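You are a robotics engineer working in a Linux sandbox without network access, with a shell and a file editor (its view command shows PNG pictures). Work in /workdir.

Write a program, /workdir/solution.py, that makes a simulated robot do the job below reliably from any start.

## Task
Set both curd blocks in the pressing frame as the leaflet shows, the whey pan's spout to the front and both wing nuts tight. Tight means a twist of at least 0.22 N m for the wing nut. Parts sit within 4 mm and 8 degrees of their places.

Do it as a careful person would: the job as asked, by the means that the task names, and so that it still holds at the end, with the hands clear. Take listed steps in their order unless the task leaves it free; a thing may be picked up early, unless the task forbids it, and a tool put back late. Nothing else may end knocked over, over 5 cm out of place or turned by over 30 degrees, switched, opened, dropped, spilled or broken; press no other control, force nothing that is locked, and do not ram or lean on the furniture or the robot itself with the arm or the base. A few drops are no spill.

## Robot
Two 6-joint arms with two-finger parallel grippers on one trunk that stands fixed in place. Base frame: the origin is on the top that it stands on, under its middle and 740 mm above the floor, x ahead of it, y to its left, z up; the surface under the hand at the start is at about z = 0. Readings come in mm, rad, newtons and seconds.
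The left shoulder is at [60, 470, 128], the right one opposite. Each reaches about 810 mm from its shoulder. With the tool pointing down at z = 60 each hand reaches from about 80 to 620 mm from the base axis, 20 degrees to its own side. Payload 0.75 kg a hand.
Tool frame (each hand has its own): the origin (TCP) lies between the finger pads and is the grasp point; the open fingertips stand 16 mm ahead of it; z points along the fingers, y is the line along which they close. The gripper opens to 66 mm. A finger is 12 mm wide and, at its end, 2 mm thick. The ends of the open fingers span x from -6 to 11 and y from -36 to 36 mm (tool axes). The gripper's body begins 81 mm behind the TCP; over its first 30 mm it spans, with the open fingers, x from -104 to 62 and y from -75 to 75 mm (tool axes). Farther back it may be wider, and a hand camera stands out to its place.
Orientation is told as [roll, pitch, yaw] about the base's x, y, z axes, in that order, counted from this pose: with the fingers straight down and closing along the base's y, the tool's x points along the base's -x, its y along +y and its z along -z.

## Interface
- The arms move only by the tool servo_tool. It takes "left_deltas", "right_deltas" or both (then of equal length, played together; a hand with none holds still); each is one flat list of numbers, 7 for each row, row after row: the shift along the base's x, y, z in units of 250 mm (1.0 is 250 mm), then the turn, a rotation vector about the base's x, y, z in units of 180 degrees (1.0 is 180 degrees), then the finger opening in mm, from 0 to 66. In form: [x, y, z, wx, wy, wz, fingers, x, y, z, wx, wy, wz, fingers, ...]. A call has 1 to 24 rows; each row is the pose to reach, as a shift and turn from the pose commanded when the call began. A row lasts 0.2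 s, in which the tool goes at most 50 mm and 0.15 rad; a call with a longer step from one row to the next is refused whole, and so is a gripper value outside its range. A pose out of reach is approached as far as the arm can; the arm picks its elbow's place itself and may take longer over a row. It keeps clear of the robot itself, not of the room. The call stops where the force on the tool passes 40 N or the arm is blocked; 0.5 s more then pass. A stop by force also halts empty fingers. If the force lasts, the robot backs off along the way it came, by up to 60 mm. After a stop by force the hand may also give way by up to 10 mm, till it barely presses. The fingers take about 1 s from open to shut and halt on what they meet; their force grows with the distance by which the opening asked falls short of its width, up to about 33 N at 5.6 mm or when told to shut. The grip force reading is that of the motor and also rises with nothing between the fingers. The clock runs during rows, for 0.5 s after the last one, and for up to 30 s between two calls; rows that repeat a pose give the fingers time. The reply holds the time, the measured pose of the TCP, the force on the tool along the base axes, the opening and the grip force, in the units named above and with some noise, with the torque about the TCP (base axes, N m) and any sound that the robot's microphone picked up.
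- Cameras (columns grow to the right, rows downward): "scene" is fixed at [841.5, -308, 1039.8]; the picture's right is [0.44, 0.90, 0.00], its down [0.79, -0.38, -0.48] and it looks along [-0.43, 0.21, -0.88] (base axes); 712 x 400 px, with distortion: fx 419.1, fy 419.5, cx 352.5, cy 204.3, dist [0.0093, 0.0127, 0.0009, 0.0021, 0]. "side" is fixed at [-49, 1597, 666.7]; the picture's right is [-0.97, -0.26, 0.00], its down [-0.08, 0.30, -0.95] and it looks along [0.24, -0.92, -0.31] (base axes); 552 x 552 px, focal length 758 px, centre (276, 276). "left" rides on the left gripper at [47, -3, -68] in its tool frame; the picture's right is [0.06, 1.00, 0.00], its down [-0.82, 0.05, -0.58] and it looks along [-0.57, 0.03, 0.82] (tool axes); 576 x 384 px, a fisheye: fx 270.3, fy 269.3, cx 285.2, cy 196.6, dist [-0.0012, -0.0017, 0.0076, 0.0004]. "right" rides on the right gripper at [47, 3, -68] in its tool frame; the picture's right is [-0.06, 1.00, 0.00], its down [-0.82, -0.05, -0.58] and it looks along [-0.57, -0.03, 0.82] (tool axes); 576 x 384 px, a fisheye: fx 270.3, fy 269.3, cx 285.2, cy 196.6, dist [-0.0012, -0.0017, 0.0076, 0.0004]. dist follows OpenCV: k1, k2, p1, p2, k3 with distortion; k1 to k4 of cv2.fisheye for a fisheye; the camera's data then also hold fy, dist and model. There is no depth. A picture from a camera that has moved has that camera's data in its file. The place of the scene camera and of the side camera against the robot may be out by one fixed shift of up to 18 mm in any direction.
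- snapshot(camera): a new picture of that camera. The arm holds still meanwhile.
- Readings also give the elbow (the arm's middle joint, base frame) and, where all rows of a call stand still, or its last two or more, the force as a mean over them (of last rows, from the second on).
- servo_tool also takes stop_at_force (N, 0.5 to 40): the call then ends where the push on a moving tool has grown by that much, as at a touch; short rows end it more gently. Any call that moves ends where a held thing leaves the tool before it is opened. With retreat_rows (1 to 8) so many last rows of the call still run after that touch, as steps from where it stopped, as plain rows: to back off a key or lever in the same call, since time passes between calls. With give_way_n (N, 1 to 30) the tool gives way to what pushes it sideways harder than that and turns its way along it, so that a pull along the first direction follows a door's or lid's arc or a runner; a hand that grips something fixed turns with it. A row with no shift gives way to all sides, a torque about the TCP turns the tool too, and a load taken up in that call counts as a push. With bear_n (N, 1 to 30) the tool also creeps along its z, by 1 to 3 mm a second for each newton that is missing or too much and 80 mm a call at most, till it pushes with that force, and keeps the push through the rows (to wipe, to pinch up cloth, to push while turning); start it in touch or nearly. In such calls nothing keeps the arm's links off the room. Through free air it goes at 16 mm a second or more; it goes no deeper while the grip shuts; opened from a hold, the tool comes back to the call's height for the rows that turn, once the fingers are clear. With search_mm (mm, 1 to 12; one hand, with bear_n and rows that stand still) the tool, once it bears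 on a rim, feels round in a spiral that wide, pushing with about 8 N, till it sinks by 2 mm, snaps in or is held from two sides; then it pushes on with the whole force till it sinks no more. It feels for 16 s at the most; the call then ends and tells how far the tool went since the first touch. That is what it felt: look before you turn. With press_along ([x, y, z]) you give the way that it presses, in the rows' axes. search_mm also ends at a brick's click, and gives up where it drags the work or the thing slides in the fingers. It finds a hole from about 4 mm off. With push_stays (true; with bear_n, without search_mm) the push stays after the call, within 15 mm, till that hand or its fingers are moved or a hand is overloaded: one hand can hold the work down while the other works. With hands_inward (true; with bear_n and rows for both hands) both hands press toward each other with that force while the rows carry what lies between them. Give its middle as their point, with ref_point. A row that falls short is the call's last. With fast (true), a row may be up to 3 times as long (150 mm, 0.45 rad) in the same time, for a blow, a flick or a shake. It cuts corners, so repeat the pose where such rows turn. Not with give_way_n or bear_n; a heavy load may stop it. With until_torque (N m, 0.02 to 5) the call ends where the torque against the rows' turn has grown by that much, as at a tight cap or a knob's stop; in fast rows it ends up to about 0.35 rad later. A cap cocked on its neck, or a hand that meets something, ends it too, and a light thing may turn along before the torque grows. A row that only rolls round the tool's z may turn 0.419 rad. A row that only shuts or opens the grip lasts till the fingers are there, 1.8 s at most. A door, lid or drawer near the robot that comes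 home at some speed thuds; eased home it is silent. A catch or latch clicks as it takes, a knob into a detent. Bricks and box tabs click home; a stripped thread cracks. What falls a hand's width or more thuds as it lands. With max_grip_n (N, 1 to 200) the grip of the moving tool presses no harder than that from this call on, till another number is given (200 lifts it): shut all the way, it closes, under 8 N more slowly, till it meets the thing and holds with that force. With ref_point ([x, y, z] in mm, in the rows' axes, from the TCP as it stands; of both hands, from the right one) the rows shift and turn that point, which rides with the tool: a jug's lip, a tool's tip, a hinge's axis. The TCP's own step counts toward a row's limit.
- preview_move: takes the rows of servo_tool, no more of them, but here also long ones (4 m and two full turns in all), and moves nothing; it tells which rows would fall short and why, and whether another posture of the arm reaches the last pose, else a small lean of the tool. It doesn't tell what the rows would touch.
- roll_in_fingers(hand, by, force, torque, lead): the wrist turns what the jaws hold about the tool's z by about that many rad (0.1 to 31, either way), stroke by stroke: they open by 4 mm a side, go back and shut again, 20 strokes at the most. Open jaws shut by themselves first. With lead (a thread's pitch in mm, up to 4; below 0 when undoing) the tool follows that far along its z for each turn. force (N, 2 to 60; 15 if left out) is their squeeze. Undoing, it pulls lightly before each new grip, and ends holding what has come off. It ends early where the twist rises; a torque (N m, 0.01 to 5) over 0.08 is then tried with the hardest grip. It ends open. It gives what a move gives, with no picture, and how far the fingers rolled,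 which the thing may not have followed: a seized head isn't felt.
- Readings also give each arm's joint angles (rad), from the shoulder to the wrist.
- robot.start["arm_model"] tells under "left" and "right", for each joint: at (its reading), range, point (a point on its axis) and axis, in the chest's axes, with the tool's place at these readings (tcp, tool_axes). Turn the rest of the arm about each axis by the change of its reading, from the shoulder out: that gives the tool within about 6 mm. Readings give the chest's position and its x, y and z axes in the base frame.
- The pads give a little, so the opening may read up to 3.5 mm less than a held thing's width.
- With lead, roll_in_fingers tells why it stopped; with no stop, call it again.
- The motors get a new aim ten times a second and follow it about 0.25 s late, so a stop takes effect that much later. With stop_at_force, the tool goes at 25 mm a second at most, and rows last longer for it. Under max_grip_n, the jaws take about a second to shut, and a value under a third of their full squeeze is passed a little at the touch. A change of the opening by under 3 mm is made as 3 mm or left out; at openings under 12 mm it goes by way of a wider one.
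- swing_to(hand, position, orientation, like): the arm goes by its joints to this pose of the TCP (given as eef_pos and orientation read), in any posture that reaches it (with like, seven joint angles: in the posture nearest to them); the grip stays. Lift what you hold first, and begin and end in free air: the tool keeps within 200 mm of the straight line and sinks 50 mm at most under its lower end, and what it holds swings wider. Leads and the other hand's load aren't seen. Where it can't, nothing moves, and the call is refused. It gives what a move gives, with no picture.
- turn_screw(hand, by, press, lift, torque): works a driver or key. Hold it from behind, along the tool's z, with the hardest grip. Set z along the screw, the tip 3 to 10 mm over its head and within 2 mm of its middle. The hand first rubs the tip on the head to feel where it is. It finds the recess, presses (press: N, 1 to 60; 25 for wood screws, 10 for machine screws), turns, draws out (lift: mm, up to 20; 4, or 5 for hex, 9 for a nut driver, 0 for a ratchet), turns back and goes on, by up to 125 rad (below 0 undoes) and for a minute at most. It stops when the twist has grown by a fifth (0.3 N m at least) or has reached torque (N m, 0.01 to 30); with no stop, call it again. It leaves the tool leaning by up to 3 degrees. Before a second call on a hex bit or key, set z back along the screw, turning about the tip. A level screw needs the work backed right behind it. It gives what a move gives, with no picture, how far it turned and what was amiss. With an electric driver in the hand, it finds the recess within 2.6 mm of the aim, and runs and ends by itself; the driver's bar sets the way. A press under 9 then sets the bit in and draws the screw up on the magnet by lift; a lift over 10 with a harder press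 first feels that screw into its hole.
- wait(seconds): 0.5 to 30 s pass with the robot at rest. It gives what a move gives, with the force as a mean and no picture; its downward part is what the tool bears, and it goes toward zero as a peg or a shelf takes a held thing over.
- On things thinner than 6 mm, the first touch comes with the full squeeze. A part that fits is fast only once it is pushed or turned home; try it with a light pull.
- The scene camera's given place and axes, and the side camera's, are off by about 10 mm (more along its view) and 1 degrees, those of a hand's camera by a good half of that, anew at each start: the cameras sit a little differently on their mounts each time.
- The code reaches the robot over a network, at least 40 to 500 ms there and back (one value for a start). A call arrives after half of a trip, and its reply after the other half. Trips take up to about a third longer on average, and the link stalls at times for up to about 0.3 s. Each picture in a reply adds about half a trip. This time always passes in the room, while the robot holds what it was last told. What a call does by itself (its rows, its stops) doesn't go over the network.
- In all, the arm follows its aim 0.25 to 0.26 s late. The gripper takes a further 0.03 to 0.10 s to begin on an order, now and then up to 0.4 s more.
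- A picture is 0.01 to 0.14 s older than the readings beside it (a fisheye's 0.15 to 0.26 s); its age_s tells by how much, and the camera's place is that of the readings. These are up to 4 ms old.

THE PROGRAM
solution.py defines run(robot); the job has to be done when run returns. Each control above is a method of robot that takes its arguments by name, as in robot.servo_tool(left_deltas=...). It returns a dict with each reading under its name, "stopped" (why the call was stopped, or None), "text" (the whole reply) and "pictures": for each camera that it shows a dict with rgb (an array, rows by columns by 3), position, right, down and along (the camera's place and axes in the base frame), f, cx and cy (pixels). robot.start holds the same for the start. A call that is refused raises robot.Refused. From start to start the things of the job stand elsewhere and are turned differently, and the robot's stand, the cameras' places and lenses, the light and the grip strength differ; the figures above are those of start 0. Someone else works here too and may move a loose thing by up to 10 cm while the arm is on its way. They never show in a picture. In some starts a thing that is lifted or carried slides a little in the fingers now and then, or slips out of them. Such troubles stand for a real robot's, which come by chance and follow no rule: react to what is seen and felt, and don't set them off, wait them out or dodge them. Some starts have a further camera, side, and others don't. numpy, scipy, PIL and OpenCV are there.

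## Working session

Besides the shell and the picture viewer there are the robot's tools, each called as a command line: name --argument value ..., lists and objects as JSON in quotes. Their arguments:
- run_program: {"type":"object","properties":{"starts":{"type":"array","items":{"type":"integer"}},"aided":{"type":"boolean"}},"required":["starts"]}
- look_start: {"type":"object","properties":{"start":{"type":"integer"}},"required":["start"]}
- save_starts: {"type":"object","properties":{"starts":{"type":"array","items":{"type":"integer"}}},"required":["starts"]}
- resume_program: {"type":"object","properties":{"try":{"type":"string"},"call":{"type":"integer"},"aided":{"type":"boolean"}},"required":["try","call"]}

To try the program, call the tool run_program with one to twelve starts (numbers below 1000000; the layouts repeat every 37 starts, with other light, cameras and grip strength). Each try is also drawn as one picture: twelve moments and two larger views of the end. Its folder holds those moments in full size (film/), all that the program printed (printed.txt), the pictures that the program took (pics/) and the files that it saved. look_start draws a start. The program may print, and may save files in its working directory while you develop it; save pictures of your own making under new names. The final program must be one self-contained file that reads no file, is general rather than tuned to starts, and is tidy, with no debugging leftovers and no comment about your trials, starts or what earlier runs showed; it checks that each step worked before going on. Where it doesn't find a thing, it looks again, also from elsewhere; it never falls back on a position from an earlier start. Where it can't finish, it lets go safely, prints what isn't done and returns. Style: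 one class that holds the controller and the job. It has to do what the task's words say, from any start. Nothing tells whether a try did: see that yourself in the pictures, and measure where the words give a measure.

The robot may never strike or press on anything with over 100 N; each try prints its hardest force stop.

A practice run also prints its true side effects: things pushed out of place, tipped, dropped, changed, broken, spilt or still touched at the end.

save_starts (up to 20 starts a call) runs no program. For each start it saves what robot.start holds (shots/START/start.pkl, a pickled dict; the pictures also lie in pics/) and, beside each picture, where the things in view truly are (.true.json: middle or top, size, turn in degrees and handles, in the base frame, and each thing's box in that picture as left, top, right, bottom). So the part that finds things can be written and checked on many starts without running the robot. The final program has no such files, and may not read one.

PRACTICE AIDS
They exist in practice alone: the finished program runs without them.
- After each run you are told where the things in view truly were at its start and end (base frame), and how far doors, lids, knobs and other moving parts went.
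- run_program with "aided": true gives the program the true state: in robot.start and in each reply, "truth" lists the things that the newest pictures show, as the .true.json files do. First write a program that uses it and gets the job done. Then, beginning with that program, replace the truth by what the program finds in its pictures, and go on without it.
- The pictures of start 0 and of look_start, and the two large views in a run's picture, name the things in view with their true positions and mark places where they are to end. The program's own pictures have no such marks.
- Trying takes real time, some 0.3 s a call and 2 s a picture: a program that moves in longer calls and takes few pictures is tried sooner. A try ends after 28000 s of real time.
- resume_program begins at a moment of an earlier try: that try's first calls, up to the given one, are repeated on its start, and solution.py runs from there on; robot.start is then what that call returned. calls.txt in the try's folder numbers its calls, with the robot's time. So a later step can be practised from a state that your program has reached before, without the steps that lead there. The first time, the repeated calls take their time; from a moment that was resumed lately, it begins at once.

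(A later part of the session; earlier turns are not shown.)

```bash
cd /workdir; cat src/3_sight.py
```

```text
# ---------------------------------------------------------------- the controller

JOINT_ERROR = np.array([0.03, 0.02, 0.02, 0.06, 0.06, 0.06])
JOINT_SLACK = np.array([0.0015, 0.0015, 0.0015, 0.004, 0.004, 0.004])
MOUNT_ERROR = np.array([3.5, 3.5, 6.5, 0.006, 0.006, 0.006])
ROW_UNITS = np.array([250, 250, 250, np.pi, np.pi, np.pi])

# Where a hand looks round from: azimuth and radius from its shoulder, and roll.
OUTLOOKS = ((0.45, 330, 0), (-0.2, 300, 0), (0.5, 170, 0), (1.3, 280, 0), (0.9, 360, 0),
            (1.9, 170, 0), (0.65, 400, 0.6), (0.1, 400, -0.5), (-0.6, 190, 0), (1.1, 170, -0.5))
TALLEST_PART = 68.0
PACES = (12, 36, 14)
APPROACH = 30.0
RELAY_COST = 1.5

# A nut is turned by its wings, with the fingers half open like a fork. They turn freely by
# FORK_PLAY from square across the wings, and the wrist turns up to STROKE_END either way.
FORK_OPENING, FORK_PLAY, STROKE_END = 28.0, 0.75, 2.3
FORK = shift(z=24) @ turn(Z_AXIS, ACROSS) @ DOWNWARD
PITCH = 1.5
TIGHT_TWIST = 0.5


class Slipped(Exception):
    """The held thing has left the fingers."""


class Stuck(Exception):
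    """The job cannot go on."""


class CurdPress:
    """Sees, plans, moves the arms and does the job."""

    def __init__(self, robot):
        self.robot = robot
        blocks = (slice(first, first + 6) for first in itertools.count(0, 6))
        self.things = [Record(kind=kind, shape=form, block=next(blocks), base=None, parent=None,
                              trust=-1)
                       for kind, form in SHAPES.items() for _ in range(form.count)]
        self.frame, self.leaflet = self.things[:2]
        self.installed = []
        self.arms = [Record(kind='arm', side=side, offset=next(blocks), slack=next(blocks),
                            camera=Record(kind='camera', block=next(blocks)), joints=None,
                            table_colour=None, fingers=FULL_OPENING, load=None, calibrated=False)
                     for side in SHOULDERS]
        size = next(blocks).start
        self.state, self.doubt = np.zeros(size), np.zeros((size, size))
        self.take_readings(robot.start)
        for arm in self.arms:
            picture = robot.start['pictures'][arm.side]
            height, width = picture['rgb'].shape[:2]
            cells = np.stack(np.mgrid[:height:CELL, :width:CELL][::-1], -1) + (CELL - 1) / 2
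            arm.rays = pixel_rays(picture, cells).reshape(-1, 3)
            arm.lit = np.linalg.norm(cells - (width / 2, height / 2), axis=2) < IMAGE_CIRCLE
            arm.mount = inverse(arm.reading) @ camera_frame(picture)
            axes = np.kron(np.eye(2), arm.mount[:3, :3])
            self.admit(arm.camera, arm.mount, arm, axes * MOUNT_ERROR)
            self.doubt[arm.offset, arm.offset] = np.diag(JOINT_ERROR ** 2)
            self.doubt[arm.slack, arm.slack] = np.diag(JOINT_SLACK ** 2)
            arm.aim, arm.leads = arm.reading, LEADS.copy()
            arm.lead_doubt = LEAD_DOUBT[:, None] ** 2 * np.eye(2)

    # ------------------------------------------------------------ the estimate

    def take_readings(self, reply):
        for arm in self.arms:
            joints = np.delete(reply[arm.side + '_joint angles'], 2) * JOINT_SIGNS[arm.side]
            if arm.joints is not None:
                self.loosen_arm(arm, np.abs(joints - arm.joints).sum())
            rotation = Rotation.from_euler('xyz', reply[arm.side + '_orientation']).as_matrix()
            arm.reading = pose(reply[arm.side + '_eef_pos'], rotation) @ DOWNWARD
            arm.joints, arm.opening = joints, reply[arm.side + '_grip_width']
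            arm.force = np.array(reply[arm.side + '_wrist_force'])
            arm.torque = np.array(reply[arm.side + '_torque'])

    def loosen_arm(self, arm, travel):
        """The play of the joints is forgotten as the arm moves."""
        kept = np.exp(-travel)
        self.state[arm.slack] *= kept
        self.doubt[arm.slack] *= kept
        self.doubt[:, arm.slack] *= kept
        self.doubt[arm.slack, arm.slack] += np.diag(JOINT_SLACK ** 2 * (1 - kept ** 2))

    def admit(self, thing, base, parent, spread):
        """Starts the estimate of a thing anew, at the pose base in its parent's axes."""
        thing.base, thing.parent = base, parent
        self.state[thing.block] = self.doubt[thing.block] = self.doubt[:, thing.block] = 0
        self.loosen(thing, spread)

    def loosen(self, thing, spread):
        """Adds doubt: six standard deviations, or a matrix with one likely change a column."""
        spread = np.diag(spread) if np.ndim(spread) == 1 else spread
        self.doubt[thing.block, thing.block] += spread @ spread.T

    def hand_over(self, thing, parent):
        """From now on the thing rides with another parent; what is known of it is kept."""
        motion = self.influence(thing) - self.influence(parent)
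        thing.base = inverse(self.pose_of(parent)) @ self.pose_of(thing)
        thing.parent, self.state[thing.block] = parent, 0
        change = np.eye(len(self.state))
        change[thing.block] = np.linalg.solve(self.influence(thing)[:, thing.block], motion)
        self.doubt = change @ self.doubt @ change.T

    def known(self):
        return [thing for thing in self.things if thing.base is not None]

    def joint_errors(self, arm):
        return self.state[arm.offset] + self.state[arm.slack]

    def pose_of(self, item):
        """The true pose of a tool, a camera or a thing."""
        if item is None:
            return np.eye(4)
        if item.kind == 'arm':
            rest = inverse(chain(item.side, item.joints)[-1]) @ item.reading
            return chain(item.side, item.joints + self.joint_errors(item))[-1] @ rest
        return self.pose_of(item.parent) @ self.local_pose(item)

    def local_pose(self, thing):
        return nudged(thing.base, self.state[thing.block])

    def influence(self, item):
        """How each number of the state moves the item, as (motion at the origin, turn)."""
        result = np.zeros((6, len(self.state)))
        if item is not None and item.kind == 'arm':
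            frames = chain(item.side, item.joints + self.joint_errors(item))
            result[:, item.offset] = result[:, item.slack] = joint_twists(frames)
        elif item is not None:
            result, parent = self.influence(item.parent), self.pose_of(item.parent)
            block = np.kron(np.eye(2), parent[:3, :3])
            block[:3, 3:] = cross_matrix(carry(parent, self.local_pose(item)[:3, 3])) @ block[3:, 3:]
            result[:, item.block] = block
        return result

    def other(self, arm):
        return self.arms[arm is self.arms[0]]

    def posture(self, arm):
        """The true joint angles."""
        return solve_joints(arm.side, arm.reading) + self.joint_errors(arm)

    def bodies(self, arm, without=None):
        """All that stands around this arm, as (shape, pose): the things, then the robot."""
        other = self.other(arm)
        links = chain(other.side, self.posture(other))
        return ([(thing.shape, self.pose_of(thing))
                 for thing in self.known() if thing is not without]
                + [(FINGERS[side], links[6] @ shift(y=side * other.opening / 2)) for side in SIDES]
                + [(PALM, links[6]), (LIMB, links[3]), (LIMB, links[1] @ shift(z=300)),
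                   (FIXTURES, np.eye(4))])

    # ------------------------------------------------------------ sight

    def take_picture(self, arm):
        picture = self.robot.snapshot(camera=arm.side)['pictures'][arm.side]
        arm.reading = camera_frame(picture) @ inverse(arm.mount)
        self.loosen_arm(arm, 0.03)
        shot = Record(arm=arm, lens=picture, image=picture['rgb'].astype(np.float32))
        self.mask_fingers(shot)
        features = colour_features(picture['rgb'])
        cells = features[CELL // 2::CELL, CELL // 2::CELL][shot.open]
        green = cells[(cells[:, 0] > 4) & (cells[:, 1] < -0.05) & (cells[:, 1] > -0.4)
                      & (cells[:, 2] < -0.04) & (cells[:, 2] > -0.5)]
        if len(green) > 150 or arm.table_colour is None:
            arm.table_colour = np.median(green if len(green) else cells, 0)
        shot.likely = likelihoods(features - arm.table_colour)
        shot.grey = unit(np.exp([arm.table_colour[1] + 0.1, 0, arm.table_colour[2] + 0.11]))
        return shot

    def cell_owners(self, shot, bodies):
        camera = self.pose_of(shot.arm.camera)
        owner = cast(camera[:3, 3], shot.arm.rays @ camera[:3, :3].T, bodies)[1]
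        return owner.reshape(shot.arm.lit.shape)

    def mask_fingers(self, shot):
        tool, half = self.pose_of(shot.arm), shot.arm.opening / 2
        fingers = [(FINGERS[side], tool @ shift(y=side * half)) for side in SIDES]
        free = (self.cell_owners(shot, fingers) < 0) & shot.arm.lit
        shot.open = cv2.erode(free.astype(np.uint8), np.ones((3, 3)), borderValue=0) > 0

    def trace(self, shot, item, samples):
        """An outline in the picture from rows of point, tangent and outward direction."""
        view = inverse(self.pose_of(shot.arm.camera)) @ self.pose_of(item)
        points = samples[:, :3]
        pixels, along, out = (project(shot.lens, carry(view, points + 0.1 * way))
                              for way in (0, samples[:, 3:6], samples[:, 6:9]))
        normals = unit(along - pixels)[:, ::-1] * (1, -1)
        normals *= np.sign(((out - pixels) * normals).sum(1))[:, None]
        return Record(item=item, points=points, pixels=pixels, normals=normals,
                      inner=samples[:, 9].astype(int), outer=np.full(len(points), TABLE))

    @staticmethod
    def select(outline, keep):
        for name in ('points', 'pixels', 'normals', 'inner', 'outer'):
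            setattr(outline, name, getattr(outline, name)[keep])

    def finger_outline(self, shot):
        rows = []
        for side, (first, last, outward, count) in itertools.product(SIDES, FINGER_EDGES):
            along = unit(np.subtract(last, first))
            out = unit(np.cross(along, np.subtract(first, shot.arm.mount[:3, 3]))) * outward
            for point in np.linspace(first, last, count + 2)[1:-1] + (0, shot.arm.opening / 2, 0):
                rows.append(np.r_[np.r_[point, along, out] * np.tile((1, side, 1), 3), BLACK])
        return self.trace(shot, shot.arm, np.array(rows))

    def outlines(self, shot, items):
        """The outlines that the items should show, each point with the materials beside it."""
        if items[0] is shot.arm:
            return [self.finger_outline(shot)]
        camera, result = self.pose_of(shot.arm.camera), []
        for thing in items:
            eye = carry(inverse(self.pose_of(thing)), camera[:3, 3])
            spacing = max(np.linalg.norm(eye - thing.shape.middle), 70) * 4 / shot.lens['f']
            pieces = [(silhouette(solid, eye, spacing), solid.material)
                      for solid in thing.shape.solids if solid.material != OTHER]
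            outline = self.trace(shot, thing, np.vstack(
                [np.c_[piece, np.full(len(piece), material)] for piece, material in pieces]))
            seen = in_view(shot, outline.pixels)
            outline.share = seen.mean()
            self.select(outline, seen)
            result.append(outline)
        where = np.vstack([o.pixels[:, None] + o.normals[:, None] * [[-2.2], [-.8], [.8], [2.2]]
                           for o in result])
        rays = pixel_rays(shot.lens, where).reshape(-1, 3) @ camera[:3, :3].T
        cuts = np.cumsum([len(outline.points) for outline in result])[:-1]
        materials, owners = (np.split(a.reshape(-1, 4), cuts)
                             for a in cast(camera[:3, 3], rays, self.bodies(shot.arm)))
        numbers = [id(thing) for thing in self.known()]
        for outline, material, owner in zip(result, materials, owners):
            outline.outer = material[:, 3]
            self.select(outline, (owner[:, 1] == numbers.index(id(outline.item)))
                        & (material[:, 0] == outline.inner) & (material[:, 1] == outline.inner)
                        & (material[:, 2] == material[:, 3]) & (material[:, 3] != outline.inner))
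        return [outline for outline in result if len(outline.points) >= 6]

    def linearise(self, shot, outline):
        """The outline's pixels now, how they change with a relative twist, and its distances."""
        camera = self.pose_of(shot.arm.camera)
        world = carry(self.pose_of(outline.item), outline.points)
        local = carry(inverse(camera), world)
        pixels = project(shot.lens, local)
        slopes = (project(shot.lens, local[:, None] + 0.01 * camera[:3, :3]) - pixels[:, None])
        slopes = slopes.transpose(0, 2, 1) * 100
        slopes = np.concatenate([slopes, np.cross(world[:, None], slopes)], 2)
        return pixels, slopes, np.linalg.norm(local, axis=1)

    def sweep(self, shot, outlines, doubt):
        """Tries a grid along the three widest directions of doubt and moves the estimate to the
        best fit. Gives the doubt that is left and that fit, or None if there is no need."""
        camera = self.influence(shot.arm.camera)
        slopes = np.vstack([self.linearise(shot, o)[1] @ (self.influence(o.item) - camera)
                            for o in outlines])
        columns = [np.concatenate([getattr(outline, name) for outline in outlines])
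                   for name in ('pixels', 'normals', 'inner', 'outer')]
        pick = np.nonzero((columns[2] != SHINY) & (columns[3] != SHINY))[0]
        if len(pick) < 10:
            return None
        pick = pick[::len(pick) // 140 + 1]
        pixels, normals, inner, outer = (column[pick] for column in columns)
        slopes = slopes[pick].reshape(-1, len(self.state))
        variances, modes = np.linalg.eigh(slopes @ doubt @ slopes.T)
        peaks = np.linalg.norm(modes.reshape(len(pixels), 2, -1), axis=1).max(0)
        widths = np.sqrt(np.maximum(variances, 0)) * peaks
        top = np.argsort(-widths)[:3]
        if widths[top[0]] < 2.5:
            return None
        steps = np.maximum(widths[top] * 0.28, 3.5)
        counts = np.rint(2.8 * widths[top] / steps)
        grid = np.array(list(itertools.product(*(np.arange(-n, n + 1) for n in counts)))) * steps
        grid = grid[np.linalg.norm(grid / (widths[top] + 0.1), axis=1) < 3.5]
        moved = (grid @ (modes[:, top] / peaks[top]).T).reshape(len(grid), -1, 2) + pixels
        score = 0
        for side in SIDES:
            where = moved + side * normals * (2.5 if side < 0 else 0.5 * steps[0] + 1)
            score = score + side * contrast(shot, outer, inner, where) / 4
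        if outlines[0].item is not shot.arm:
            score = score * in_view(shot, moved)
        score = score.mean(1)
        best = np.argmax(score * (1 - 0.01 * ((grid / (widths[top] + 0.1)) ** 2).sum(1)))
        rows = (modes[:, top] * peaks[top]).T @ slopes
        gain = doubt @ rows.T / (widths[top] ** 2 + (0.5 * steps) ** 2)
        self.state = self.state + gain @ grid[best] * (1 + (0.5 * steps / widths[top]).min() ** 2)
        return doubt - gain @ rows @ doubt, score[best]

    def solve(self, shot, outlines, prior, tolerance):
        """One step of the Kalman update from matched edges; gives the doubt that is left."""
        camera = self.influence(shot.arm.camera)
        information, pull = np.zeros_like(self.doubt), np.zeros_like(self.state)
        for outline in outlines:
            pixels, slopes, distances = self.linearise(shot, outline)
            miss = ((pixels - outline.found) * outline.normals).sum(1)
            noise = np.hypot(0.6, 0.25 * shot.lens['f'] / distances)
            trust = np.clip((outline.score - 0.15) / 0.35, 0, 1)
            weight = trust / noise ** 2 / (1 + (miss / (noise * tolerance)) ** 2) ** 1.5
            weight[outline.inner == SHINY] *= 0.4
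            sure = (outline.inner != SHINY) & (outline.outer != SHINY)
            outline.support = (trust * (np.abs(miss) < 2.2 * noise))[sure].sum() / max(sure.sum(), 1)
            outline.count = sure.sum()
            # A whole outline may be shifted or swollen a little by light and blur.
            rows = np.c_[(slopes * outline.normals[..., None]).sum(1), outline.normals, noise]
            square, slope = rows.T @ (rows * weight[:, None]), rows.T @ (weight * miss)
            shared = square[:6, 6:] @ np.linalg.inv(square[6:, 6:] + np.diag((12., 12., 4.)))
            square, slope = square[:6, :6] - shared @ square[6:, :6], slope[:6] - shared @ slope[6:]
            motion = self.influence(outline.item) - camera
            information += motion.T @ square @ motion
            pull += motion.T @ (square @ motion @ (self.state - prior) - slope)
        doubt = np.linalg.solve(np.eye(len(prior)) + self.doubt @ information, self.doubt)
        self.state = prior + doubt @ pull
        return (doubt + doubt.T) / 2

    def fit(self, shot, items, least=0.4):
        """Fits the items to the picture, and keeps what those with enough support tell.
        Gives their outlines, each with its support."""
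        prior, doubt = self.state.copy(), self.doubt
        outlines = self.outlines(shot, items)
        for _ in range(5):
            swept = self.sweep(shot, outlines, doubt) if outlines else None
            if swept is None:
                break
            doubt, outlines = swept[0], self.outlines(shot, items)
        for reach in (6, 3, 2):
            if reach < 6:
                outlines = self.outlines(shot, items)
            for outline in outlines:
                match_edges(shot, outline, reach)
            for tolerance in (reach * 0.8, reach * 0.6):
                self.solve(shot, outlines, prior, tolerance)
        self.solve(shot, outlines, prior, 1.2)
        self.doubt = self.solve(shot, [o for o in outlines if o.support >= least], prior, 1.2)
        return outlines

    def sway(self, thing):
        """The ways in which a thing may have moved, one a column: by 1 mm, or tipping by as much.
        A thing that is held tips most easily about the fingers' pads."""
        frame = self.local_pose(thing)
        axes, pivot = frame[:3, :3].T * 0.025, carry(frame, thing.shape.middle)
        if thing.parent is not None and thing.parent.kind == 'arm':
            across = np.cross(Y_AXIS, frame[:3, 2])
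            axes, pivot = [0.02 * Y_AXIS, 0.008 * across, 0.015 * frame[:3, 2]], PAD_MIDDLE
        spins = [np.r_[np.cross(axis, frame[:3, 3] - pivot), axis]
                 for axis in axes[:3 if thing.shape.period else 2]]
        return np.c_[np.eye(6)[:, :3], np.transpose(spins)]

    def fit_wary(self, shot, thing):
        """Fits all things, allowing that this one has been jolted if that fits it better."""
        prior, tries = (self.state.copy(), self.doubt.copy()), []
        for jolt, handicap in ((0, 0), (4, 0.08)):
            self.state, self.doubt = prior[0].copy(), prior[1].copy()
            self.loosen(thing, jolt * self.sway(thing))
            outlines = self.fit(shot, self.known())
            support = sum(outline.support for outline in outlines if outline.item is thing)
            tries.append((support - handicap, outlines, self.state, self.doubt))
            if support > 0.92:
                break
        _, outlines, self.state, self.doubt = max(tries, key=lambda entry: entry[0])
        return outlines

    def look(self, arm, watched=None):
        """Takes a picture and updates the estimate; shot.seen tells how well each thing fits."""
        shot = self.take_picture(arm)
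        for thing in self.known():
            if thing.kind in HANDLING:
                self.loosen(thing, (0.1, 0.1, 0, 0, 0, 0.001 * bool(thing.shape.period)))
        if watched:
            outlines = self.fit_wary(shot, watched)
        else:
            outlines = self.fit(shot, self.known()) if self.known() else []
        shot.seen = {id(outline.item): outline for outline in outlines}
        for outline in outlines:
            thing = outline.item
            if thing.parent is None and outline.count > 12:
                if outline.support > 0.75:
                    thing.trust = min(thing.trust + 1, 3)
                elif outline.support < 0.5 and outline.share > 0.4:
                    thing.trust = max(thing.trust - (2 if outline.share > 0.8 else 1), 0)
        return shot

    def calibrate_fingers(self, shot):
        """Finds where the camera sits on the hand from where the fingers show."""
        outlines = self.fit(shot, [shot.arm], 0.5)
        self.mask_fingers(shot)
        return outlines[0].support >= 0.5

    def blobs(self, shot, thing):
        """Patches of the thing's material that no other thing explains, as points on the table."""
        form = thing.shape
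        own = shot.likely[form.solids[0].material]
        chance = own / (own + shot.likely[[TABLE, OTHER]].sum(0) + 0.15 * shot.likely[WOOD:SHINY].sum(0))
        chance = cv2.resize(chance, shot.open.shape[::-1], interpolation=cv2.INTER_AREA)
        taken = (self.cell_owners(shot, self.bodies(shot.arm, thing)) >= 0).astype(np.uint8)
        camera = self.pose_of(shot.arm.camera)
        rays = (shot.arm.rays @ camera[:3, :3].T).reshape(*chance.shape, 3)
        depth = (camera[2, 3] - form.solids[0].middle[2]) / np.maximum(-rays[..., 2], 1e-3)
        spots = camera[:2, 3] + rays[..., :2] * depth[..., None]
        free = ((chance > 0.4) & shot.open & (cv2.dilate(taken, np.ones((3, 3))) == 0)
                & (depth < 560 + form.size)
                & np.all((spots > TABLE_TOP[0]) & (spots < TABLE_TOP[1]), 2))
        count, labels = cv2.connectedComponents(free.astype(np.uint8))
        areas = np.bincount(labels.ravel(), ((depth * CELL / shot.lens['f']) ** 2).ravel())
        return [spots[labels == label] for label in np.argsort(-areas)
                if label and 0.15 < areas[label] / form.size ** 2 < 14][:6]

    def guesses(self, form, spots):
        """Poses in which the shape could stand on a patch."""
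        middle = spots.mean(0)
        if not form.period:
            yaws = [0]
        elif form is SHAPES['leaflet']:
            yaws = [-0.3, 0, 0.3]
        elif form.size < 50:
            yaws = np.arange(0, form.period, np.pi / 6)
        else:
            axis = np.linalg.eigh(np.cov(spots.T))[1][:, 0]
            yaws = np.arctan2(axis[1], axis[0]) + np.arange(0, form.period, np.pi / 2)
        return [shift(*middle) @ turn(Z_AXIS, yaw) @ shift(*-form.middle[:2]) for yaw in yaws]

    def try_patch(self, shot, thing, spots):
        """Takes the thing to stand on the patch if its outline fits there better than before."""
        state, doubt, before = self.state.copy(), self.doubt.copy(), (thing.base, thing.parent)
        width = max(0.25 * thing.shape.size, 0.5 * spots.std(0).max())
        spread = (width, width, 0.1, 0.002, 0.002, 0.15 if thing.shape.period else 0)
        ranking = []
        for guess in self.guesses(thing.shape, spots):
            self.admit(thing, guess, None, spread)
            outlines = self.outlines(shot, [thing])
            swept = self.sweep(shot, outlines, self.doubt) if outlines else None
            if swept is not None and swept[1] > 0.2:
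                ranking.append((swept[1], self.pose_of(thing)))
            self.state = state.copy()
        best, support = None, max(0.72, self.support(shot, thing) + 0.15)
        share, count = (0.4, 60) if thing is self.leaflet else (0.7, 12)
        for _, guess in sorted(ranking, key=lambda entry: -entry[0])[:2]:
            self.admit(thing, guess, None, spread)
            for outline in self.fit(shot, [thing]):
                if outline.share > share and outline.count > count and outline.support > support:
                    best, support = (outline, self.state, self.doubt, guess), outline.support
            self.state, self.doubt = state.copy(), doubt.copy()
        if best is None:
            self.state, self.doubt, (thing.base, thing.parent) = state, doubt, before
            return False
        shot.seen[id(thing)], self.state, self.doubt, thing.base = best
        thing.trust = 1
        return True

    @staticmethod
    def support(shot, thing):
        return shot.seen[id(thing)].support if id(thing) in shot.seen else 0.0

    def discover(self, shot):
        """Seeks in the picture the things whose places are not known or not confirmed."""
        tried = set()
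        for thing in sorted(self.things, key=lambda thing: thing.trust):
            if thing.trust < 2 and self.support(shot, thing) < 0.7 and thing.kind not in tried:
                patches = self.blobs(shot, thing)
                if not any(self.try_patch(shot, thing, spots) for spots in patches):
                    tried.add(thing.kind)
```

```bash
cd /workdir; cat src/4_motion.py src/5_plan.py
```

```text
    # ------------------------------------------------------------ motion

    def command(self, arm, aims, opening, **options):
        """Sends poses of the tool, one a row, and keeps track of what the motors are aimed at.
        Gives the reason if the move was stopped."""
        arm.fingers = opening
        for first in range(0, len(aims), 24):
            rows = [np.r_[difference(aim, arm.aim) / ROW_UNITS, opening]
                    for aim in aims[first:first + 24]]
            reply = self.robot.servo_tool(
                **{arm.side + '_deltas': np.concatenate(rows).tolist()}, **options)
            self.take_readings(reply)
            arm.aim = aims[first + len(rows) - 1]
            if 'now the measured' in reply['text']:
                arm.aim = arm.reading
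            if arm.load and opening == 0 and arm.opening < arm.least_width:
                raise Slipped
            if reply['stopped']:
                return reply['stopped']
        return None

    def rise(self, arm):
        """Lifts the hand a little by a move to a given pose, after which its aim is known."""
        arm.aim = shift(z=15) @ arm.reading
        angles = Rotation.from_matrix((arm.aim @ DOWNWARD)[:3, :3]).as_euler('xyz')
        self.take_readings(self.robot.swing_to(
            hand=arm.side, position=arm.aim[:3, 3].tolist(), orientation=angles.tolist(),
            like=np.insert(arm.joints * JOINT_SIGNS[arm.side], 2, 0).tolist()))

    def follow(self, arm, postures, hold=1, touching=False, **options):
        """Plays true postures, one a row, with each motor's aim leading by its joint's friction."""
        targets = [posture - self.joint_errors(arm) for posture in postures]
        targets = [solve_joints(arm.side, arm.reading)] + targets + targets[-1:] * hold
        lead, aims = solve_joints(arm.side, arm.aim) - targets[0], []
        for before, after in zip(targets, targets[1:]):
            sag, friction = (joint_loads(arm.side, after) * arm.leads).T
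            lead = np.clip(lead + 20 * (after - before), sag - friction, sag + friction)
            aims += [before + lead] * (not aims) + [after + lead]
        stopped = self.command(arm, [chain(arm.side, aim)[6] for aim in aims], arm.fingers, **options)
        if not stopped and not touching:
            way = (lead - sag) / friction
            self.learn_leads(arm, np.where(np.abs(way) > 0.9, np.sign(way), 0))
        return stopped

    @staticmethod
    def learn_leads(arm, ways):
        """Corrects the sag and friction of the joints that were last turning, by their ways."""
        reached = solve_joints(arm.side, arm.reading)
        leads, factors = solve_joints(arm.side, arm.aim) - reached, joint_loads(arm.side, reached)
        for joint in np.nonzero(ways)[0]:
            row = factors[joint] * (1, ways[joint])
            doubt = arm.lead_doubt[joint] + np.diag(0.1 * LEAD_DOUBT[joint]) ** 2
            spread = row @ doubt @ row + LEAD_SCATTER[joint] ** 2
            surprise = np.clip(leads[joint] - row @ arm.leads[joint], *np.sqrt(spread) * np.array([-3, 3]))
            arm.leads[joint] += doubt @ row * surprise / spread
            arm.leads[joint, 1] = max(arm.leads[joint, 1], 0.3 * LEADS[joint, 1])
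            arm.lead_doubt[joint] = doubt - np.outer(doubt @ row, doubt @ row) / spread

    @staticmethod
    def paced(side, postures, pace):
        """Postures a row apart along a path, starting and ending gently; pace is in mm a row."""
        postures = np.vstack([np.linspace(a, b, int(np.abs(b - a).max() / 0.1) + 1, False)
                              for a, b in zip(postures, postures[1:])] + [postures[-1]])
        tools = [chain(side, posture)[-1] for posture in postures]
        steps = np.array([difference(b, a) for a, b in zip(tools, tools[1:])])
        rows = np.maximum(np.linalg.norm(steps[:, :3], axis=1) / pace,
                          np.linalg.norm(steps[:, 3:], axis=1) / 0.11)
        rows = np.r_[0, np.cumsum(rows + 1e-6)]
        count = int(rows[-1]) + (3 if rows[-1] > 1 else 1)
        speeds = np.minimum(np.minimum(np.arange(count) + 1, count - np.arange(count)), 3)
        marks = np.cumsum(speeds) / speeds.sum() * rows[-1]
        return np.array([np.interp(marks, rows, angles) for angles in postures.T]).T

    def travel(self, arm, *legs, **options):
        """Moves along legs of (postures, pace), slowing down between them."""
        rows = [self.posture(arm)]
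        for postures, pace in legs:
            if len(postures):
                rows += list(self.paced(arm.side, [rows[-1], *postures], pace))
        return self.follow(arm, rows[1:], **options) if rows[1:] else None

    @staticmethod
    def straight(side, start, goal):
        """Postures along the straight line between two poses of the tool."""
        change = difference(goal, start)
        count = int(max(np.linalg.norm(change[:3]) / 15, np.linalg.norm(change[3:]) / 0.08)) + 1
        return [solve_joints(side, nudged(start, change * (k + 1) / count)) for k in range(count)]

    def glide(self, arm, goal, pace=12, **options):
        return self.travel(arm, (self.straight(arm.side, self.pose_of(arm), goal), pace), **options)

    def relax(self, arm):
        """Aims the motors where their joints rest without pulling against their friction."""
        joints = solve_joints(arm.side, arm.reading)
        sag = (joint_loads(arm.side, joints) * arm.leads)[:, 0]
        self.command(arm, [chain(arm.side, joints + sag)[6]], arm.fingers)

    def roll(self, arm, angle, opening, step=0.39, **options):
        """Sets the fingers, then turns the last joint alone to this angle, by step a row."""
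        change = angle - solve_joints(arm.side, arm.aim)[5]
        count = int(abs(change) / step) + 1
        aims = [arm.aim @ turn(Z_AXIS, change * k / count) for k in range(count + 1)]
        size = min(int(3.1 / step), 24)
        for first in range(0, count + 1, size):
            if self.command(arm, aims[first:first + size], opening, **options):
                return True
        return False

    def set_fingers(self, arm, opening, **options):
        return self.command(arm, [arm.aim] * 2, opening, **options)

    @staticmethod
    def outlook(arm, azimuth, radius, height=290, tilt=-0.2, roll=0.0):
        """A pose of the tool over the table, with the azimuth counted toward the other arm."""
        inward = 1 if arm.side == 'right' else -1
        return (shift(*SHOULDERS[arm.side][:2]) @ turn(Z_AXIS, inward * azimuth)
                @ shift(radius, 0, height) @ turn(Z_AXIS, inward * roll) @ turn(Y_AXIS, -tilt)
                @ DOWNWARD)

    # ------------------------------------------------------------ planning

    @staticmethod
    def room(side, posture, opening, around, enough, load=None, floor=0.0):
        """How far the arm, and the points of its load, stay from the obstacles and the floor."""
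        links = chain(side, posture)
        fingers = [FINGER_SKINS[s] + (0, s * opening / 2, 0) for s in SIDES]
        groups = [(carry(links[6], np.vstack(fingers + ([] if load is None else [load]))), 0),
                  (carry(links[6], PALM_SKIN), 6), (carry(links[3], FOREARM_SKIN), 20)]
        for points, allowance in groups:
            gap = min(enough + allowance, points[:, 2].min() - floor)
            enough = clearance(points, around, gap) - allowance
        return enough

    def load_points(self, arm):
        return arm.load and carry(self.local_pose(arm.load), SKINS[arm.load.kind])

    def route(self, arm, goal):
        """A free way to a posture: out of the tight spot, across above the loose things, and in.
        Gives these three legs."""
        around, load = obstacles(self.bodies(arm, arm.load)), self.load_points(arm)
        opening = max(arm.opening, arm.fingers)

        def room(posture, enough, floor=0.0):
            return self.room(arm.side, posture, opening, around, enough, load, floor)

        def free(first, last, margin):
            part, sweep = 0.0, np.abs(last - first) @ (700, 700, 500, 250, 250, 130) + 1
            while part < 1:
                gap = room(first + (last - first) * part, margin + 50, TALLEST_PART)
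                if gap < margin:
                    return False
                part += (gap - margin + 14) / sweep
            return True

        def exits(posture, margin):
            tool, need = chain(arm.side, posture)[6], min(0.7 * room(posture, 12) - 0.5, 7)
            inward = unit((SHOULDERS[arm.side] - tool[:3, 3]) * (1, 1, 0))

            def climb(steps, start, length):
                for up in range(0, 301, 15):
                    steps = steps + [nearest_posture(arm.side, shift(z=up) @ start)] * (up > 0)
                    if up and room(steps[-1], 8) < need:
                        return
                    if room(steps[-1], margin, TALLEST_PART) >= margin:
                        yield length + up, steps
                    for way in (inward, -X_AXIS) if not length and up in (15, 60) else ():
                        row = [nearest_posture(arm.side, shift(*way * step + Z_AXIS * up) @ tool)
                               for step in range(20, 121, 20)]
                        if all(room(step, 8) >= max(need, 6) for step in row):
                            aside = climb(steps + row, chain(arm.side, row[-1])[6], up + 150)
                            yield from itertools.islice(aside, 0, 9, 4)

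            return climb([posture], tool, 0)

        for margin in (22, 12):
            ends = [sorted(exits(end, margin), key=lambda way: way[0])
                    for end in (self.posture(arm), goal)]
            pairs = sorted(itertools.product(*(ways[:1] + ways[2::2] for ways in ends)),
                           key=lambda pair: pair[0][0] + pair[1][0])
            for (_, out), (_, back) in pairs:
                if free(out[-1], back[-1], margin):
                    return out[1:], back[-1:], back[-2::-1]
        return None

    def strain(self, arm, tool):
        """How awkward a pose of the tool is for the arm; infinite if it cannot be had."""
        joints = solve_joints(arm.side, tool) - self.joint_errors(arm)
        if not within_range(joints, 0.08):
            return np.inf
        return (2 * max(0.95 - joints[2], 0) + 2 * max(0.7 - joints[4], 0)
                + 0.3 * abs(joints[3]) + 0.04 * joints[5] ** 2)

    def stance(self, arm, thing, frame, grip, heights, around, limit):
        """The best turn of the thing, among those that look alike, for the hand to work at these
        heights over its pose. Gives its cost and that turn, or None if it exceeds the limit."""
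        options = []
        for angle in np.arange(0, 2 * np.pi - 0.01, thing.shape.period or np.pi / 12):
            tool = frame @ turn(Z_AXIS, angle) @ grip.tool
            options.append((self.strain(arm, shift(z=heights[-1]) @ tool), angle, tool))
        best = limit, None
        for cost, angle, tool in sorted(options, key=lambda option: option[0]):
            if cost >= best[0]:
                break
            gap = 14
            for height in heights:
                posture = solve_joints(arm.side, shift(z=height) @ tool)
                gap = self.room(arm.side, posture, grip.opening, around, gap, floor=-11)
                if gap < 1.5 or cost + 0.012 * (14 - gap) ** 2 >= best[0]:
                    break
            else:
                best = cost + 0.012 * (14 - gap) ** 2, angle
        return best

    def surroundings(self, thing):
        return obstacles([(other.shape, self.pose_of(other)) for other in self.known()
                          if other is not thing] + [(FIXTURES, np.eye(4))])

    def plan_move(self, thing, source, seat, limit=4.5):
        """The cheapest arm and grip that take the thing from a pose to a seat, or None."""
        best, target, around = None, self.seat_pose(seat), self.surroundings(thing)
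        grips = [grip for grip in GRIPS[thing.kind] if grip.tilt <= seat.tilt]
        for grip, arm in itertools.product(grips, self.arms):
            cost, start = self.stance(arm, thing, source, grip, (0, 15, APPROACH), around,
                                      limit - grip.cost)
            if start is not None:
                more, end = self.stance(arm, thing, target, grip, (seat.drop, seat.entry + 15),
                                        around, limit - grip.cost - cost)
                if end is not None:
                    limit = grip.cost + cost + more
                    best = Record(thing=thing, arm=arm, grip=grip, start=start, end=end,
                                  seat=seat, cost=limit)
        return best

    def seat_pose(self, seat):
        return self.pose_of(seat.on) @ seat.place

    def free_seats(self, thing):
        """Places on the table where the thing could be put down, the roomiest first."""
        around, seats = self.surroundings(thing), []
        yaws = np.arange(0, thing.shape.period or 0.1, np.pi / 4)
        for x, y, yaw in itertools.product(range(110, 480, 30), range(-330, 331, 30), yaws):
            place = shift(x, y) @ turn(Z_AXIS, yaw)
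            gap = clearance(carry(place, SKINS[thing.kind]), around, 55)
            if gap > 22:
                seats.append((0.01 * np.hypot(x - 210, 0.7 * y) - 0.03 * gap,
                              Record(on=None, place=place, entry=0, drop=0, play=8, tilt=1)))
        return [seat for _, seat in sorted(seats, key=lambda entry: entry[0])]

    def plan_relay(self, thing, seat, limit):
        """A move to a free place from which the thing can be taken on to its seat, or None."""
        best, tried = None, []
        for stop in self.free_seats(thing):
            if any(np.linalg.norm(difference(stop.place, old) * (1, 1, 1, 0, 0, 80)) < 55
                   for old in tried):
                continue
            tried.append(stop.place)
            onward = self.plan_move(thing, stop.place, seat, limit)
            first = onward and self.plan_move(thing, self.pose_of(thing), stop, limit - onward.cost)
            if first:
                best, limit = first, first.cost + onward.cost
            if len(tried) > (5 if best else 25):
                break
        return best

    def plan(self, things, seat):
        """The next move toward having one of the things on the seat, or None."""
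        plans = [self.plan_move(thing, self.pose_of(thing), seat) for thing in things]
        best = min(filter(None, plans), key=lambda plan: plan.cost, default=None)
        if best is None or best.cost > RELAY_COST + 0.6:
            limit = best.cost - RELAY_COST if best else 7.0
            for thing in things:
                relay = self.plan_relay(thing, seat, limit)
                if relay:
                    return relay
        return best
```

```bash
cd /workdir; cat src/6_skills.py src/7_nuts.py src/8_job.py src/9_run.py
```

```text
    # ------------------------------------------------------------ taking and putting

    def go(self, arm, tool, **options):
        """Moves to a pose by a free way; False if there is none."""
        legs = self.route(arm, nearest_posture(arm.side, tool))
        return bool(legs) and not self.travel(arm, *zip(legs, PACES), **options)

    def park(self, arm):
        rest = self.outlook(arm, 0, 200, tilt=0)
        if np.linalg.norm(difference(rest, self.pose_of(arm))[:3]) > 40:
            self.go(arm, rest)

    def approach(self, arm, goal, check):
        """Moves to the pose that goal() gives, with a halt for check() before the way down."""
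        planned = nearest_posture(arm.side, goal())
        legs = self.route(arm, planned)
        if not legs or self.travel(arm, *zip(legs[:2], PACES), hold=2) or not check():
            return False
        down = np.reshape(legs[2], (-1, 6)) + nearest_posture(arm.side, goal()) - planned
        return not self.travel(arm, (down, PACES[2]), hold=2)

    def lift(self, arm, height):
        posture = nearest_posture(arm.side, shift(z=height) @ self.pose_of(arm))
        self.glide(arm, chain(arm.side, posture)[6], 8, hold=2)

    def settle(self, arm, goal, sideways, upright, tries, eye=None, **options):
        """Brings the tool to the pose that goal() gives, with a look from eye's camera before
        each correction. Tells whether it has come within these bounds."""
        for attempt in range(tries + 1):
            if eye:
                self.look(eye, arm.load)
            error = difference(goal(), self.pose_of(arm))
            spin, reach = error[3:], np.zeros((1, 3))
            if arm.load:
                base = SKINS[arm.load.kind] * (1, 1, 0)
                reach = carry(self.pose_of(arm.load), base) - self.pose_of(arm)[:3, 3]
            miss = error[:3] + np.cross(spin, reach)
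            if (np.hypot(miss[:, 0], miss[:, 1]).max() < sideways
                    and np.abs(miss[:, 2]).max() < upright and np.linalg.norm(spin) < 0.03):
                return True
            if attempt == tries or self.glide(arm, goal(), 6, hold=2, **options):
                return False

    def take(self, plan):
        """Picks the thing up; False if it is not as planned or the grip misses it."""
        arm, thing, grip = plan.arm, plan.thing, plan.grip
        self.park(self.other(arm))
        thing.base = thing.base @ turn(Z_AXIS, plan.start)
        expected = self.pose_of(thing)

        def goal(height=APPROACH):
            return shift(z=height) @ self.pose_of(thing) @ grip.tool

        def as_planned(near=False):
            self.loosen(thing, (2, 2, 0, 0, 0, 0.04 * bool(thing.shape.period)))
            shot = self.look(arm)
            outline = shot.seen.get(id(thing))
            if self.support(shot, thing) < 0.55 and (near or outline and outline.share > 0.5):
                thing.trust = 0
            self.discover(shot)
            moved = difference(self.pose_of(thing), expected)
            room = self.room(arm.side, solve_joints(arm.side, goal(0)), grip.opening,
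                             self.surroundings(thing), 1, floor=-11)
            arm.fingers = grip.opening
            return (thing.trust > 0 and room > -1 and np.linalg.norm(moved[:3]) < 14
                    and np.linalg.norm(moved[3:]) < 0.25)

        if not (self.approach(arm, goal, as_planned) and as_planned(near=True)):
            return False
        self.settle(arm, goal, 2, 6, 2)
        if not self.glide(arm, goal(1), 8, hold=2):
            self.settle(arm, lambda: goal(0), 1.2, 1.5, 3)
            self.set_fingers(arm, 0, max_grip_n=HANDLING[thing.kind].force)
        if not max(grip.width - 5 - grip.give, 0.5 * grip.width) < arm.opening < grip.width + 3:
            self.set_fingers(arm, grip.opening)
            self.lift(arm, APPROACH)
            return False
        self.hand_over(thing, arm)
        arm.load, arm.least_width = thing, 0.5 * arm.opening
        self.burden(arm, HANDLING[thing.kind].sag)
        self.loosen(thing, self.sway(thing))
        self.lift(arm, APPROACH)
        self.look(arm, thing)
        return True

    @staticmethod
    def burden(arm, sag):
        """Allows for a load that makes the shoulder sag by so much more, or less."""
        arm.leads[1:3] += sag * np.array([(-1, 0.4), (-0.4, 0.1)])
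        arm.lead_doubt[1:3] += np.eye(2) * (0.25 * sag) ** 2

    def unload(self, arm, opening):
        thing, arm.load = arm.load, None
        self.burden(arm, -HANDLING[thing.kind].sag)
        self.set_fingers(arm, opening)

    def off_seat(self, thing, seat):
        """How far the thing is from its seat: sideways, and upward at its highest end."""
        frame = inverse(self.seat_pose(seat)) @ self.pose_of(thing)
        base = carry(frame, SKINS[thing.kind] * (1, 1, 0))
        return np.hypot(frame[0, 3], frame[1, 3]), base[:, 2].max()

    def target(self, seat, share):
        """The seat, shifted by up to a share of its play toward its true place in the frame."""
        frame, target = self.pose_of(self.frame), self.seat_pose(seat)
        if seat.on is None or seat.on is self.frame:
            return target
        x, y, _ = carry(inverse(frame), target[:3, 3])
        way = frame[:3, :2] @ (-x, -wrapped(y, RING_Y))
        return shift(*unit(way) * min(np.linalg.norm(way), share * seat.play)) @ target

    def post_witness(self, holder):
        """Sets the other hand where its camera sees both ends of the load, which hides its seat
        from the camera of the hand that holds it. Gives the arm that is to look."""
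        arm, load = self.other(holder), self.pose_of(holder.load)
        bodies, number = self.bodies(arm), [id(t) for t in self.known()].index(id(holder.load))
        marks = carry(load, np.array([(0, y, 18) for y in (-124, -100, -70, 70, 100, 124)]))
        views, around = [], obstacles(bodies)
        for angle, distance, tilt in itertools.product(
                np.radians(np.arange(0, 360, 12)), (170, 200, 240), (0, 0.2, 0.4)):
            tool = (shift(*load[:3, 3]) @ turn(Z_AXIS, angle) @ shift(-distance, 0, 40)
                    @ turn(Y_AXIS, -tilt) @ DOWNWARD)
            cost = self.strain(arm, tool) + 0.8 * abs(np.sin(angle)) + distance / 100
            camera = tool @ arm.mount
            rays = unit(marks - camera[:3, 3])
            if (cost < np.inf and np.all(np.abs(rays @ camera[:3, :2]) < (0.72, 0.55))
                    and np.all(carry(inverse(tool), marks) @ (1, 0, 0.6) < 0)):
                hidden = np.sum(cast(camera[:3, 3], rays, bodies)[1] != number)
                views.append((cost + 0.5 * hidden, tool))
        arm.fingers = FULL_OPENING
        for _, tool in sorted(views, key=lambda view: view[0]):
            room = self.room(arm.side, solve_joints(arm.side, tool), FULL_OPENING, around, 30)
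            if room >= 30 and self.go(arm, tool, hold=2):
                return arm
        return holder

    def put(self, plan):
        """Carries the held thing to its seat and lowers it into it; False if it does not go in."""
        arm, thing, seat = plan.arm, plan.thing, plan.seat

        def goal(height=seat.entry + 15, share=0.25):
            return (shift(z=height) @ self.target(seat, share) @ turn(Z_AXIS, plan.end)
                    @ inverse(self.local_pose(thing)))

        def still_fits():
            self.loosen(thing, 0.5 * self.sway(thing))
            self.look(arm, thing)
            return within_range(solve_joints(arm.side, goal(seat.entry)) - self.joint_errors(arm))

        if not self.approach(arm, goal, still_fits):
            return False
        eye = self.post_witness(arm) if thing.kind == 'bar' and seat.on else arm
        self.look(eye, thing)
        inside = max(seat.entry - 6, seat.drop)
        for _ in range(5):
            self.glide(arm, goal(seat.entry + 4.5), 6, hold=2)
            self.settle(arm, lambda: goal(seat.entry + 4), 0.45 * seat.play + 0.1, 2.5, 6, eye)
            for _ in range(2):
                self.glide(arm, goal(inside), 4, hold=2, touching=True)
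                self.look(eye, thing)
                if self.off_seat(thing, seat)[1] < max(seat.entry - 2.5, seat.drop + 2.8):
                    self.settle(arm, lambda: goal(seat.drop, 0.6), 1.2, 1.5, 3, touching=True)
                    return True
        return False

    def release(self, plan):
        """Lets go over the seat, draws back and looks; True if the thing rests in the seat."""
        arm, thing, seat = plan.arm, plan.thing, plan.seat
        self.unload(arm, plan.grip.opening)
        parent = seat.on and self.frame
        rest = inverse(self.pose_of(parent)) @ self.pose_of(thing)
        level = (inverse(self.pose_of(parent)) @ self.seat_pose(seat))[2, 3]
        yaw = wrapped(heading(rest), thing.shape.period) if thing.shape.period else 0
        self.admit(thing, shift(*rest[:2, 3], level) @ turn(Z_AXIS, yaw), parent,
                   (1.5, 1.5, 0.4, 0.003, 0.003, 0.02 * bool(thing.shape.period)))
        for height in (APPROACH + 10, 35):
            self.lift(arm, height)
            shot = self.look(arm, thing)
            sideways, upward = self.off_seat(thing, seat)
            if self.support(shot, thing) > 0.4 and sideways < seat.play + 2.5 and upward < 4:
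                return True
        return False

    def put_aside(self, plan):
        """Puts the held thing down on a free place on the table."""
        arm, thing = plan.arm, plan.thing
        grip = Record(tool=inverse(self.local_pose(thing)), opening=plan.grip.opening)
        around = self.surroundings(thing)
        for seat in self.free_seats(thing):
            end = self.stance(arm, thing, seat.place, grip, (0, 15), around, 4)[1]
            aside = Record(thing=thing, arm=arm, grip=grip, seat=seat, end=end)
            if end is not None and self.put(aside):
                return self.release(aside)
        raise Stuck(f'there is no place to put the {thing.kind} down')

    # ------------------------------------------------------------ the wing nuts

    def catch_thread(self, plan):
        """Turns the held nut onto its stud; True if it then withstands a light pull."""
        arm, nut, seat = plan.arm, plan.thing, plan.seat

        def screw(angle, drop, **options):
            stud, grip = self.seat_pose(seat), inverse(self.local_pose(nut))
            top = stud @ shift(z=drop) @ turn(Z_AXIS, heading(inverse(stud) @ self.pose_of(nut)))
            path = [nearest_posture(arm.side, top @ turn(Z_AXIS, -part * angle) @ grip)
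                    for part in np.linspace(0, 1, 25)]
            return self.travel(arm, (path, 8), hold=2, touching=True, **options)

        start = arm.joints[5]
        if screw(STROKE_END - start, seat.drop - 0.5, until_torque=0.15):
            screw(start - arm.joints[5] - 0.3, 0)
            return False
        self.glide(arm, shift(z=4.5) @ self.pose_of(arm), 3, hold=2, touching=True)
        self.loosen(nut, np.c_[self.sway(nut), (0, 0, 0, 0, 0, 0.25)])
        self.look(arm, nut)
        caught = self.off_seat(nut, seat)[1] < 1.5
        if caught:
            self.relax(arm)
        return caught

    def stroke(self, arm, step):
        """Turns the fork on by step a row; True if the nut is tight before the stroke's end."""
        tight = False
        if self.roll(arm, STROKE_END, FORK_OPENING, step, until_torque=0.12):
            for _ in range(14):
                self.roll(arm, solve_joints(arm.side, arm.aim)[5] + 0.03, FORK_OPENING)
                tight = -arm.torque @ arm.reading[:3, 2] > TIGHT_TWIST
                if tight:
                    break
            self.roll(arm, arm.joints[5] - 0.15, FORK_OPENING)
        self.set_fingers(arm, FULL_OPENING)
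        return tight

    def tighten(self, arm, nut):
        """Runs the nut down its stud, half a turn a stroke, until it is tight on the bar."""
        stud = shift(0, np.sign(nut.base[1, 3]) * STUD_Y)

        def follow_nut(turned):
            rest = self.local_pose(nut)
            place = stud @ shift(z=rest[2, 3] - PITCH * turned / (2 * np.pi))
            self.admit(nut, place @ turn(Z_AXIS, heading(rest) - turned), self.frame,
                       (0.3, 0.3, 0.4, 0.003, 0.003, 0.15))
            self.look(arm)
            return self.local_pose(nut)[2, 3] - BAR_TOP

        def goal(height=APPROACH):
            joints = nearest_posture(arm.side, shift(z=height) @ self.pose_of(nut) @ FORK)
            joints[5] = wrapped(joints[5] + STROKE_END - ACROSS, np.pi) - STROKE_END + ACROSS
            return chain(arm.side, joints)[6]

        arm.fingers = FULL_OPENING
        gap = follow_nut(0)
        if not self.go(arm, goal()):
            raise Stuck('the nut cannot be reached')
        for _ in range(24):
            start = solve_joints(arm.side, goal(0))[5] - self.joint_errors(arm)[5]
            self.roll(arm, start, FULL_OPENING)
            self.settle(arm, lambda: goal(0), 1.5, 1.5, 3)
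            self.relax(arm)
            tight = self.stroke(arm, 0.39 if gap > 2.5 else 0.08)
            gap = follow_nut(max(arm.joints[5] - start - FORK_PLAY, 0))
            if tight and gap < 2:
                self.lift(arm, APPROACH)
                return
        raise Stuck('a wing nut does not get tight')

    # ------------------------------------------------------------ the job

    def look_around(self, arm, tool):
        arm.fingers = FULL_OPENING
        if self.go(arm, tool, hold=2):
            if not arm.calibrated:
                arm.calibrated = self.calibrate_fingers(self.take_picture(arm))
            self.discover(self.look(arm))

    def search(self, things, everywhere=False):
        """Looks for those of the things that are missing: near where they were, then all round."""
        views = [(arm, self.outlook(arm, azimuth, radius, roll=roll))
                 for outlooks in (OUTLOOKS[:5], OUTLOOKS[5:]) for arm in self.arms[::-1]
                 for azimuth, radius, roll in outlooks]
        for thing in things:
            if thing.trust == 0:
                views.sort(key=lambda view: np.linalg.norm(
                    carry(view[1], np.array([-90, 0, 270])) - self.pose_of(thing)[:3, 3]))
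        for number, (arm, tool) in enumerate(views):
            if everywhere and number < 10 or any(thing.trust < 1 for thing in things):
                self.park(self.other(arm))
                self.look_around(arm, tool)
        missing = [thing.kind for thing in things if thing.trust < 1]
        if missing:
            raise Stuck('not found: ' + ', '.join(missing))

    def survey(self):
        """Calibrates the hands and finds all things."""
        for arm in self.arms:
            self.rise(arm)
            self.travel(arm, ([solve_joints(arm.side, self.outlook(arm, 0, 200, tilt=0))], PACES[1]))
        self.search(self.things, everywhere=True)
        frame = self.frame
        frame.base = frame.base @ turn(Z_AXIS, np.pi * round(heading(frame.base) / np.pi))

    def lose(self, thing):
        """Notes that the thing is no longer where it was believed to be."""
        x, y, _ = self.pose_of(thing)[:3, 3]
        self.admit(thing, shift(x, y), None, (1, 1, 0.1, 0, 0, 0))
        thing.trust = 0

    def move(self, plan):
        """Takes the thing to the plan's seat; True if it rests there."""
        arm, thing = plan.arm, plan.thing
        if not self.take(plan):
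            return False
        threaded = thing.kind == 'nut' and plan.seat.on
        for _ in range(3 if threaded else 1):
            if threaded:
                tool = self.seat_pose(plan.seat) @ inverse(self.local_pose(thing))
                plan.end = solve_joints(arm.side, tool)[5] + STROKE_END
            if self.put(plan) and (not threaded or self.catch_thread(plan)):
                return self.release(plan)
        self.put_aside(plan)
        return False

    def install(self, kind, on, place):
        """Gets a part of this kind into its seat, a place in the axes of the thing it rests on."""
        handling = HANDLING[kind]
        seat = Record(on=on, place=place, entry=handling.entry, drop=handling.drop,
                      play=handling.play, tilt=0 if kind == 'nut' else 1)
        loose = [thing for thing in self.things
                 if thing.kind == kind and not any(thing is done for done in self.installed)]
        for _ in range(8):
            self.search(loose)
            plan = self.plan(loose, seat)
            if plan is None:
                raise Stuck(f'the {kind} cannot be reached')
            try:
                if self.move(plan) and plan.seat is seat:
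                    self.installed.append(plan.thing)
                    plan.thing.arm = plan.arm
                    return plan.thing
            except Slipped:
                self.lose(plan.thing)
                self.unload(plan.arm, FULL_OPENING)
                self.discover(self.look(plan.arm))
        raise Stuck(f'the {kind} does not go into its seat')

    def assemble(self):
        pan = self.install('pan', self.frame, shift(z=20))
        guide = self.install('guide', pan, shift(z=4))
        moulds = [self.install('mould', guide, shift(y=y)) for y in (RING_Y, -RING_Y)]
        for mould in moulds:
            self.install('curd', mould, shift(z=4))
        followers = [self.install('follower', mould, shift(z=50)) for mould in moulds]
        springs = [self.install('spring', follower, shift(z=12)) for follower in followers]
        for spring in springs:
            self.install('pad', spring, shift(z=32))
        self.install('bar', self.frame, shift(z=SHOULDER_Z))
        for side in SIDES:
            nut = self.install('nut', self.frame, shift(0, side * STUD_Y, STUD_TOP - 3))
            self.tighten(nut.arm, nut)

    def run(self):
        try:
            self.survey()
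            self.assemble()
        except (Stuck, self.robot.Refused) as trouble:
            print('Not done:', trouble)
        for arm in self.arms:
            self.park(arm)


def run(robot):
    CurdPress(robot).run()
```

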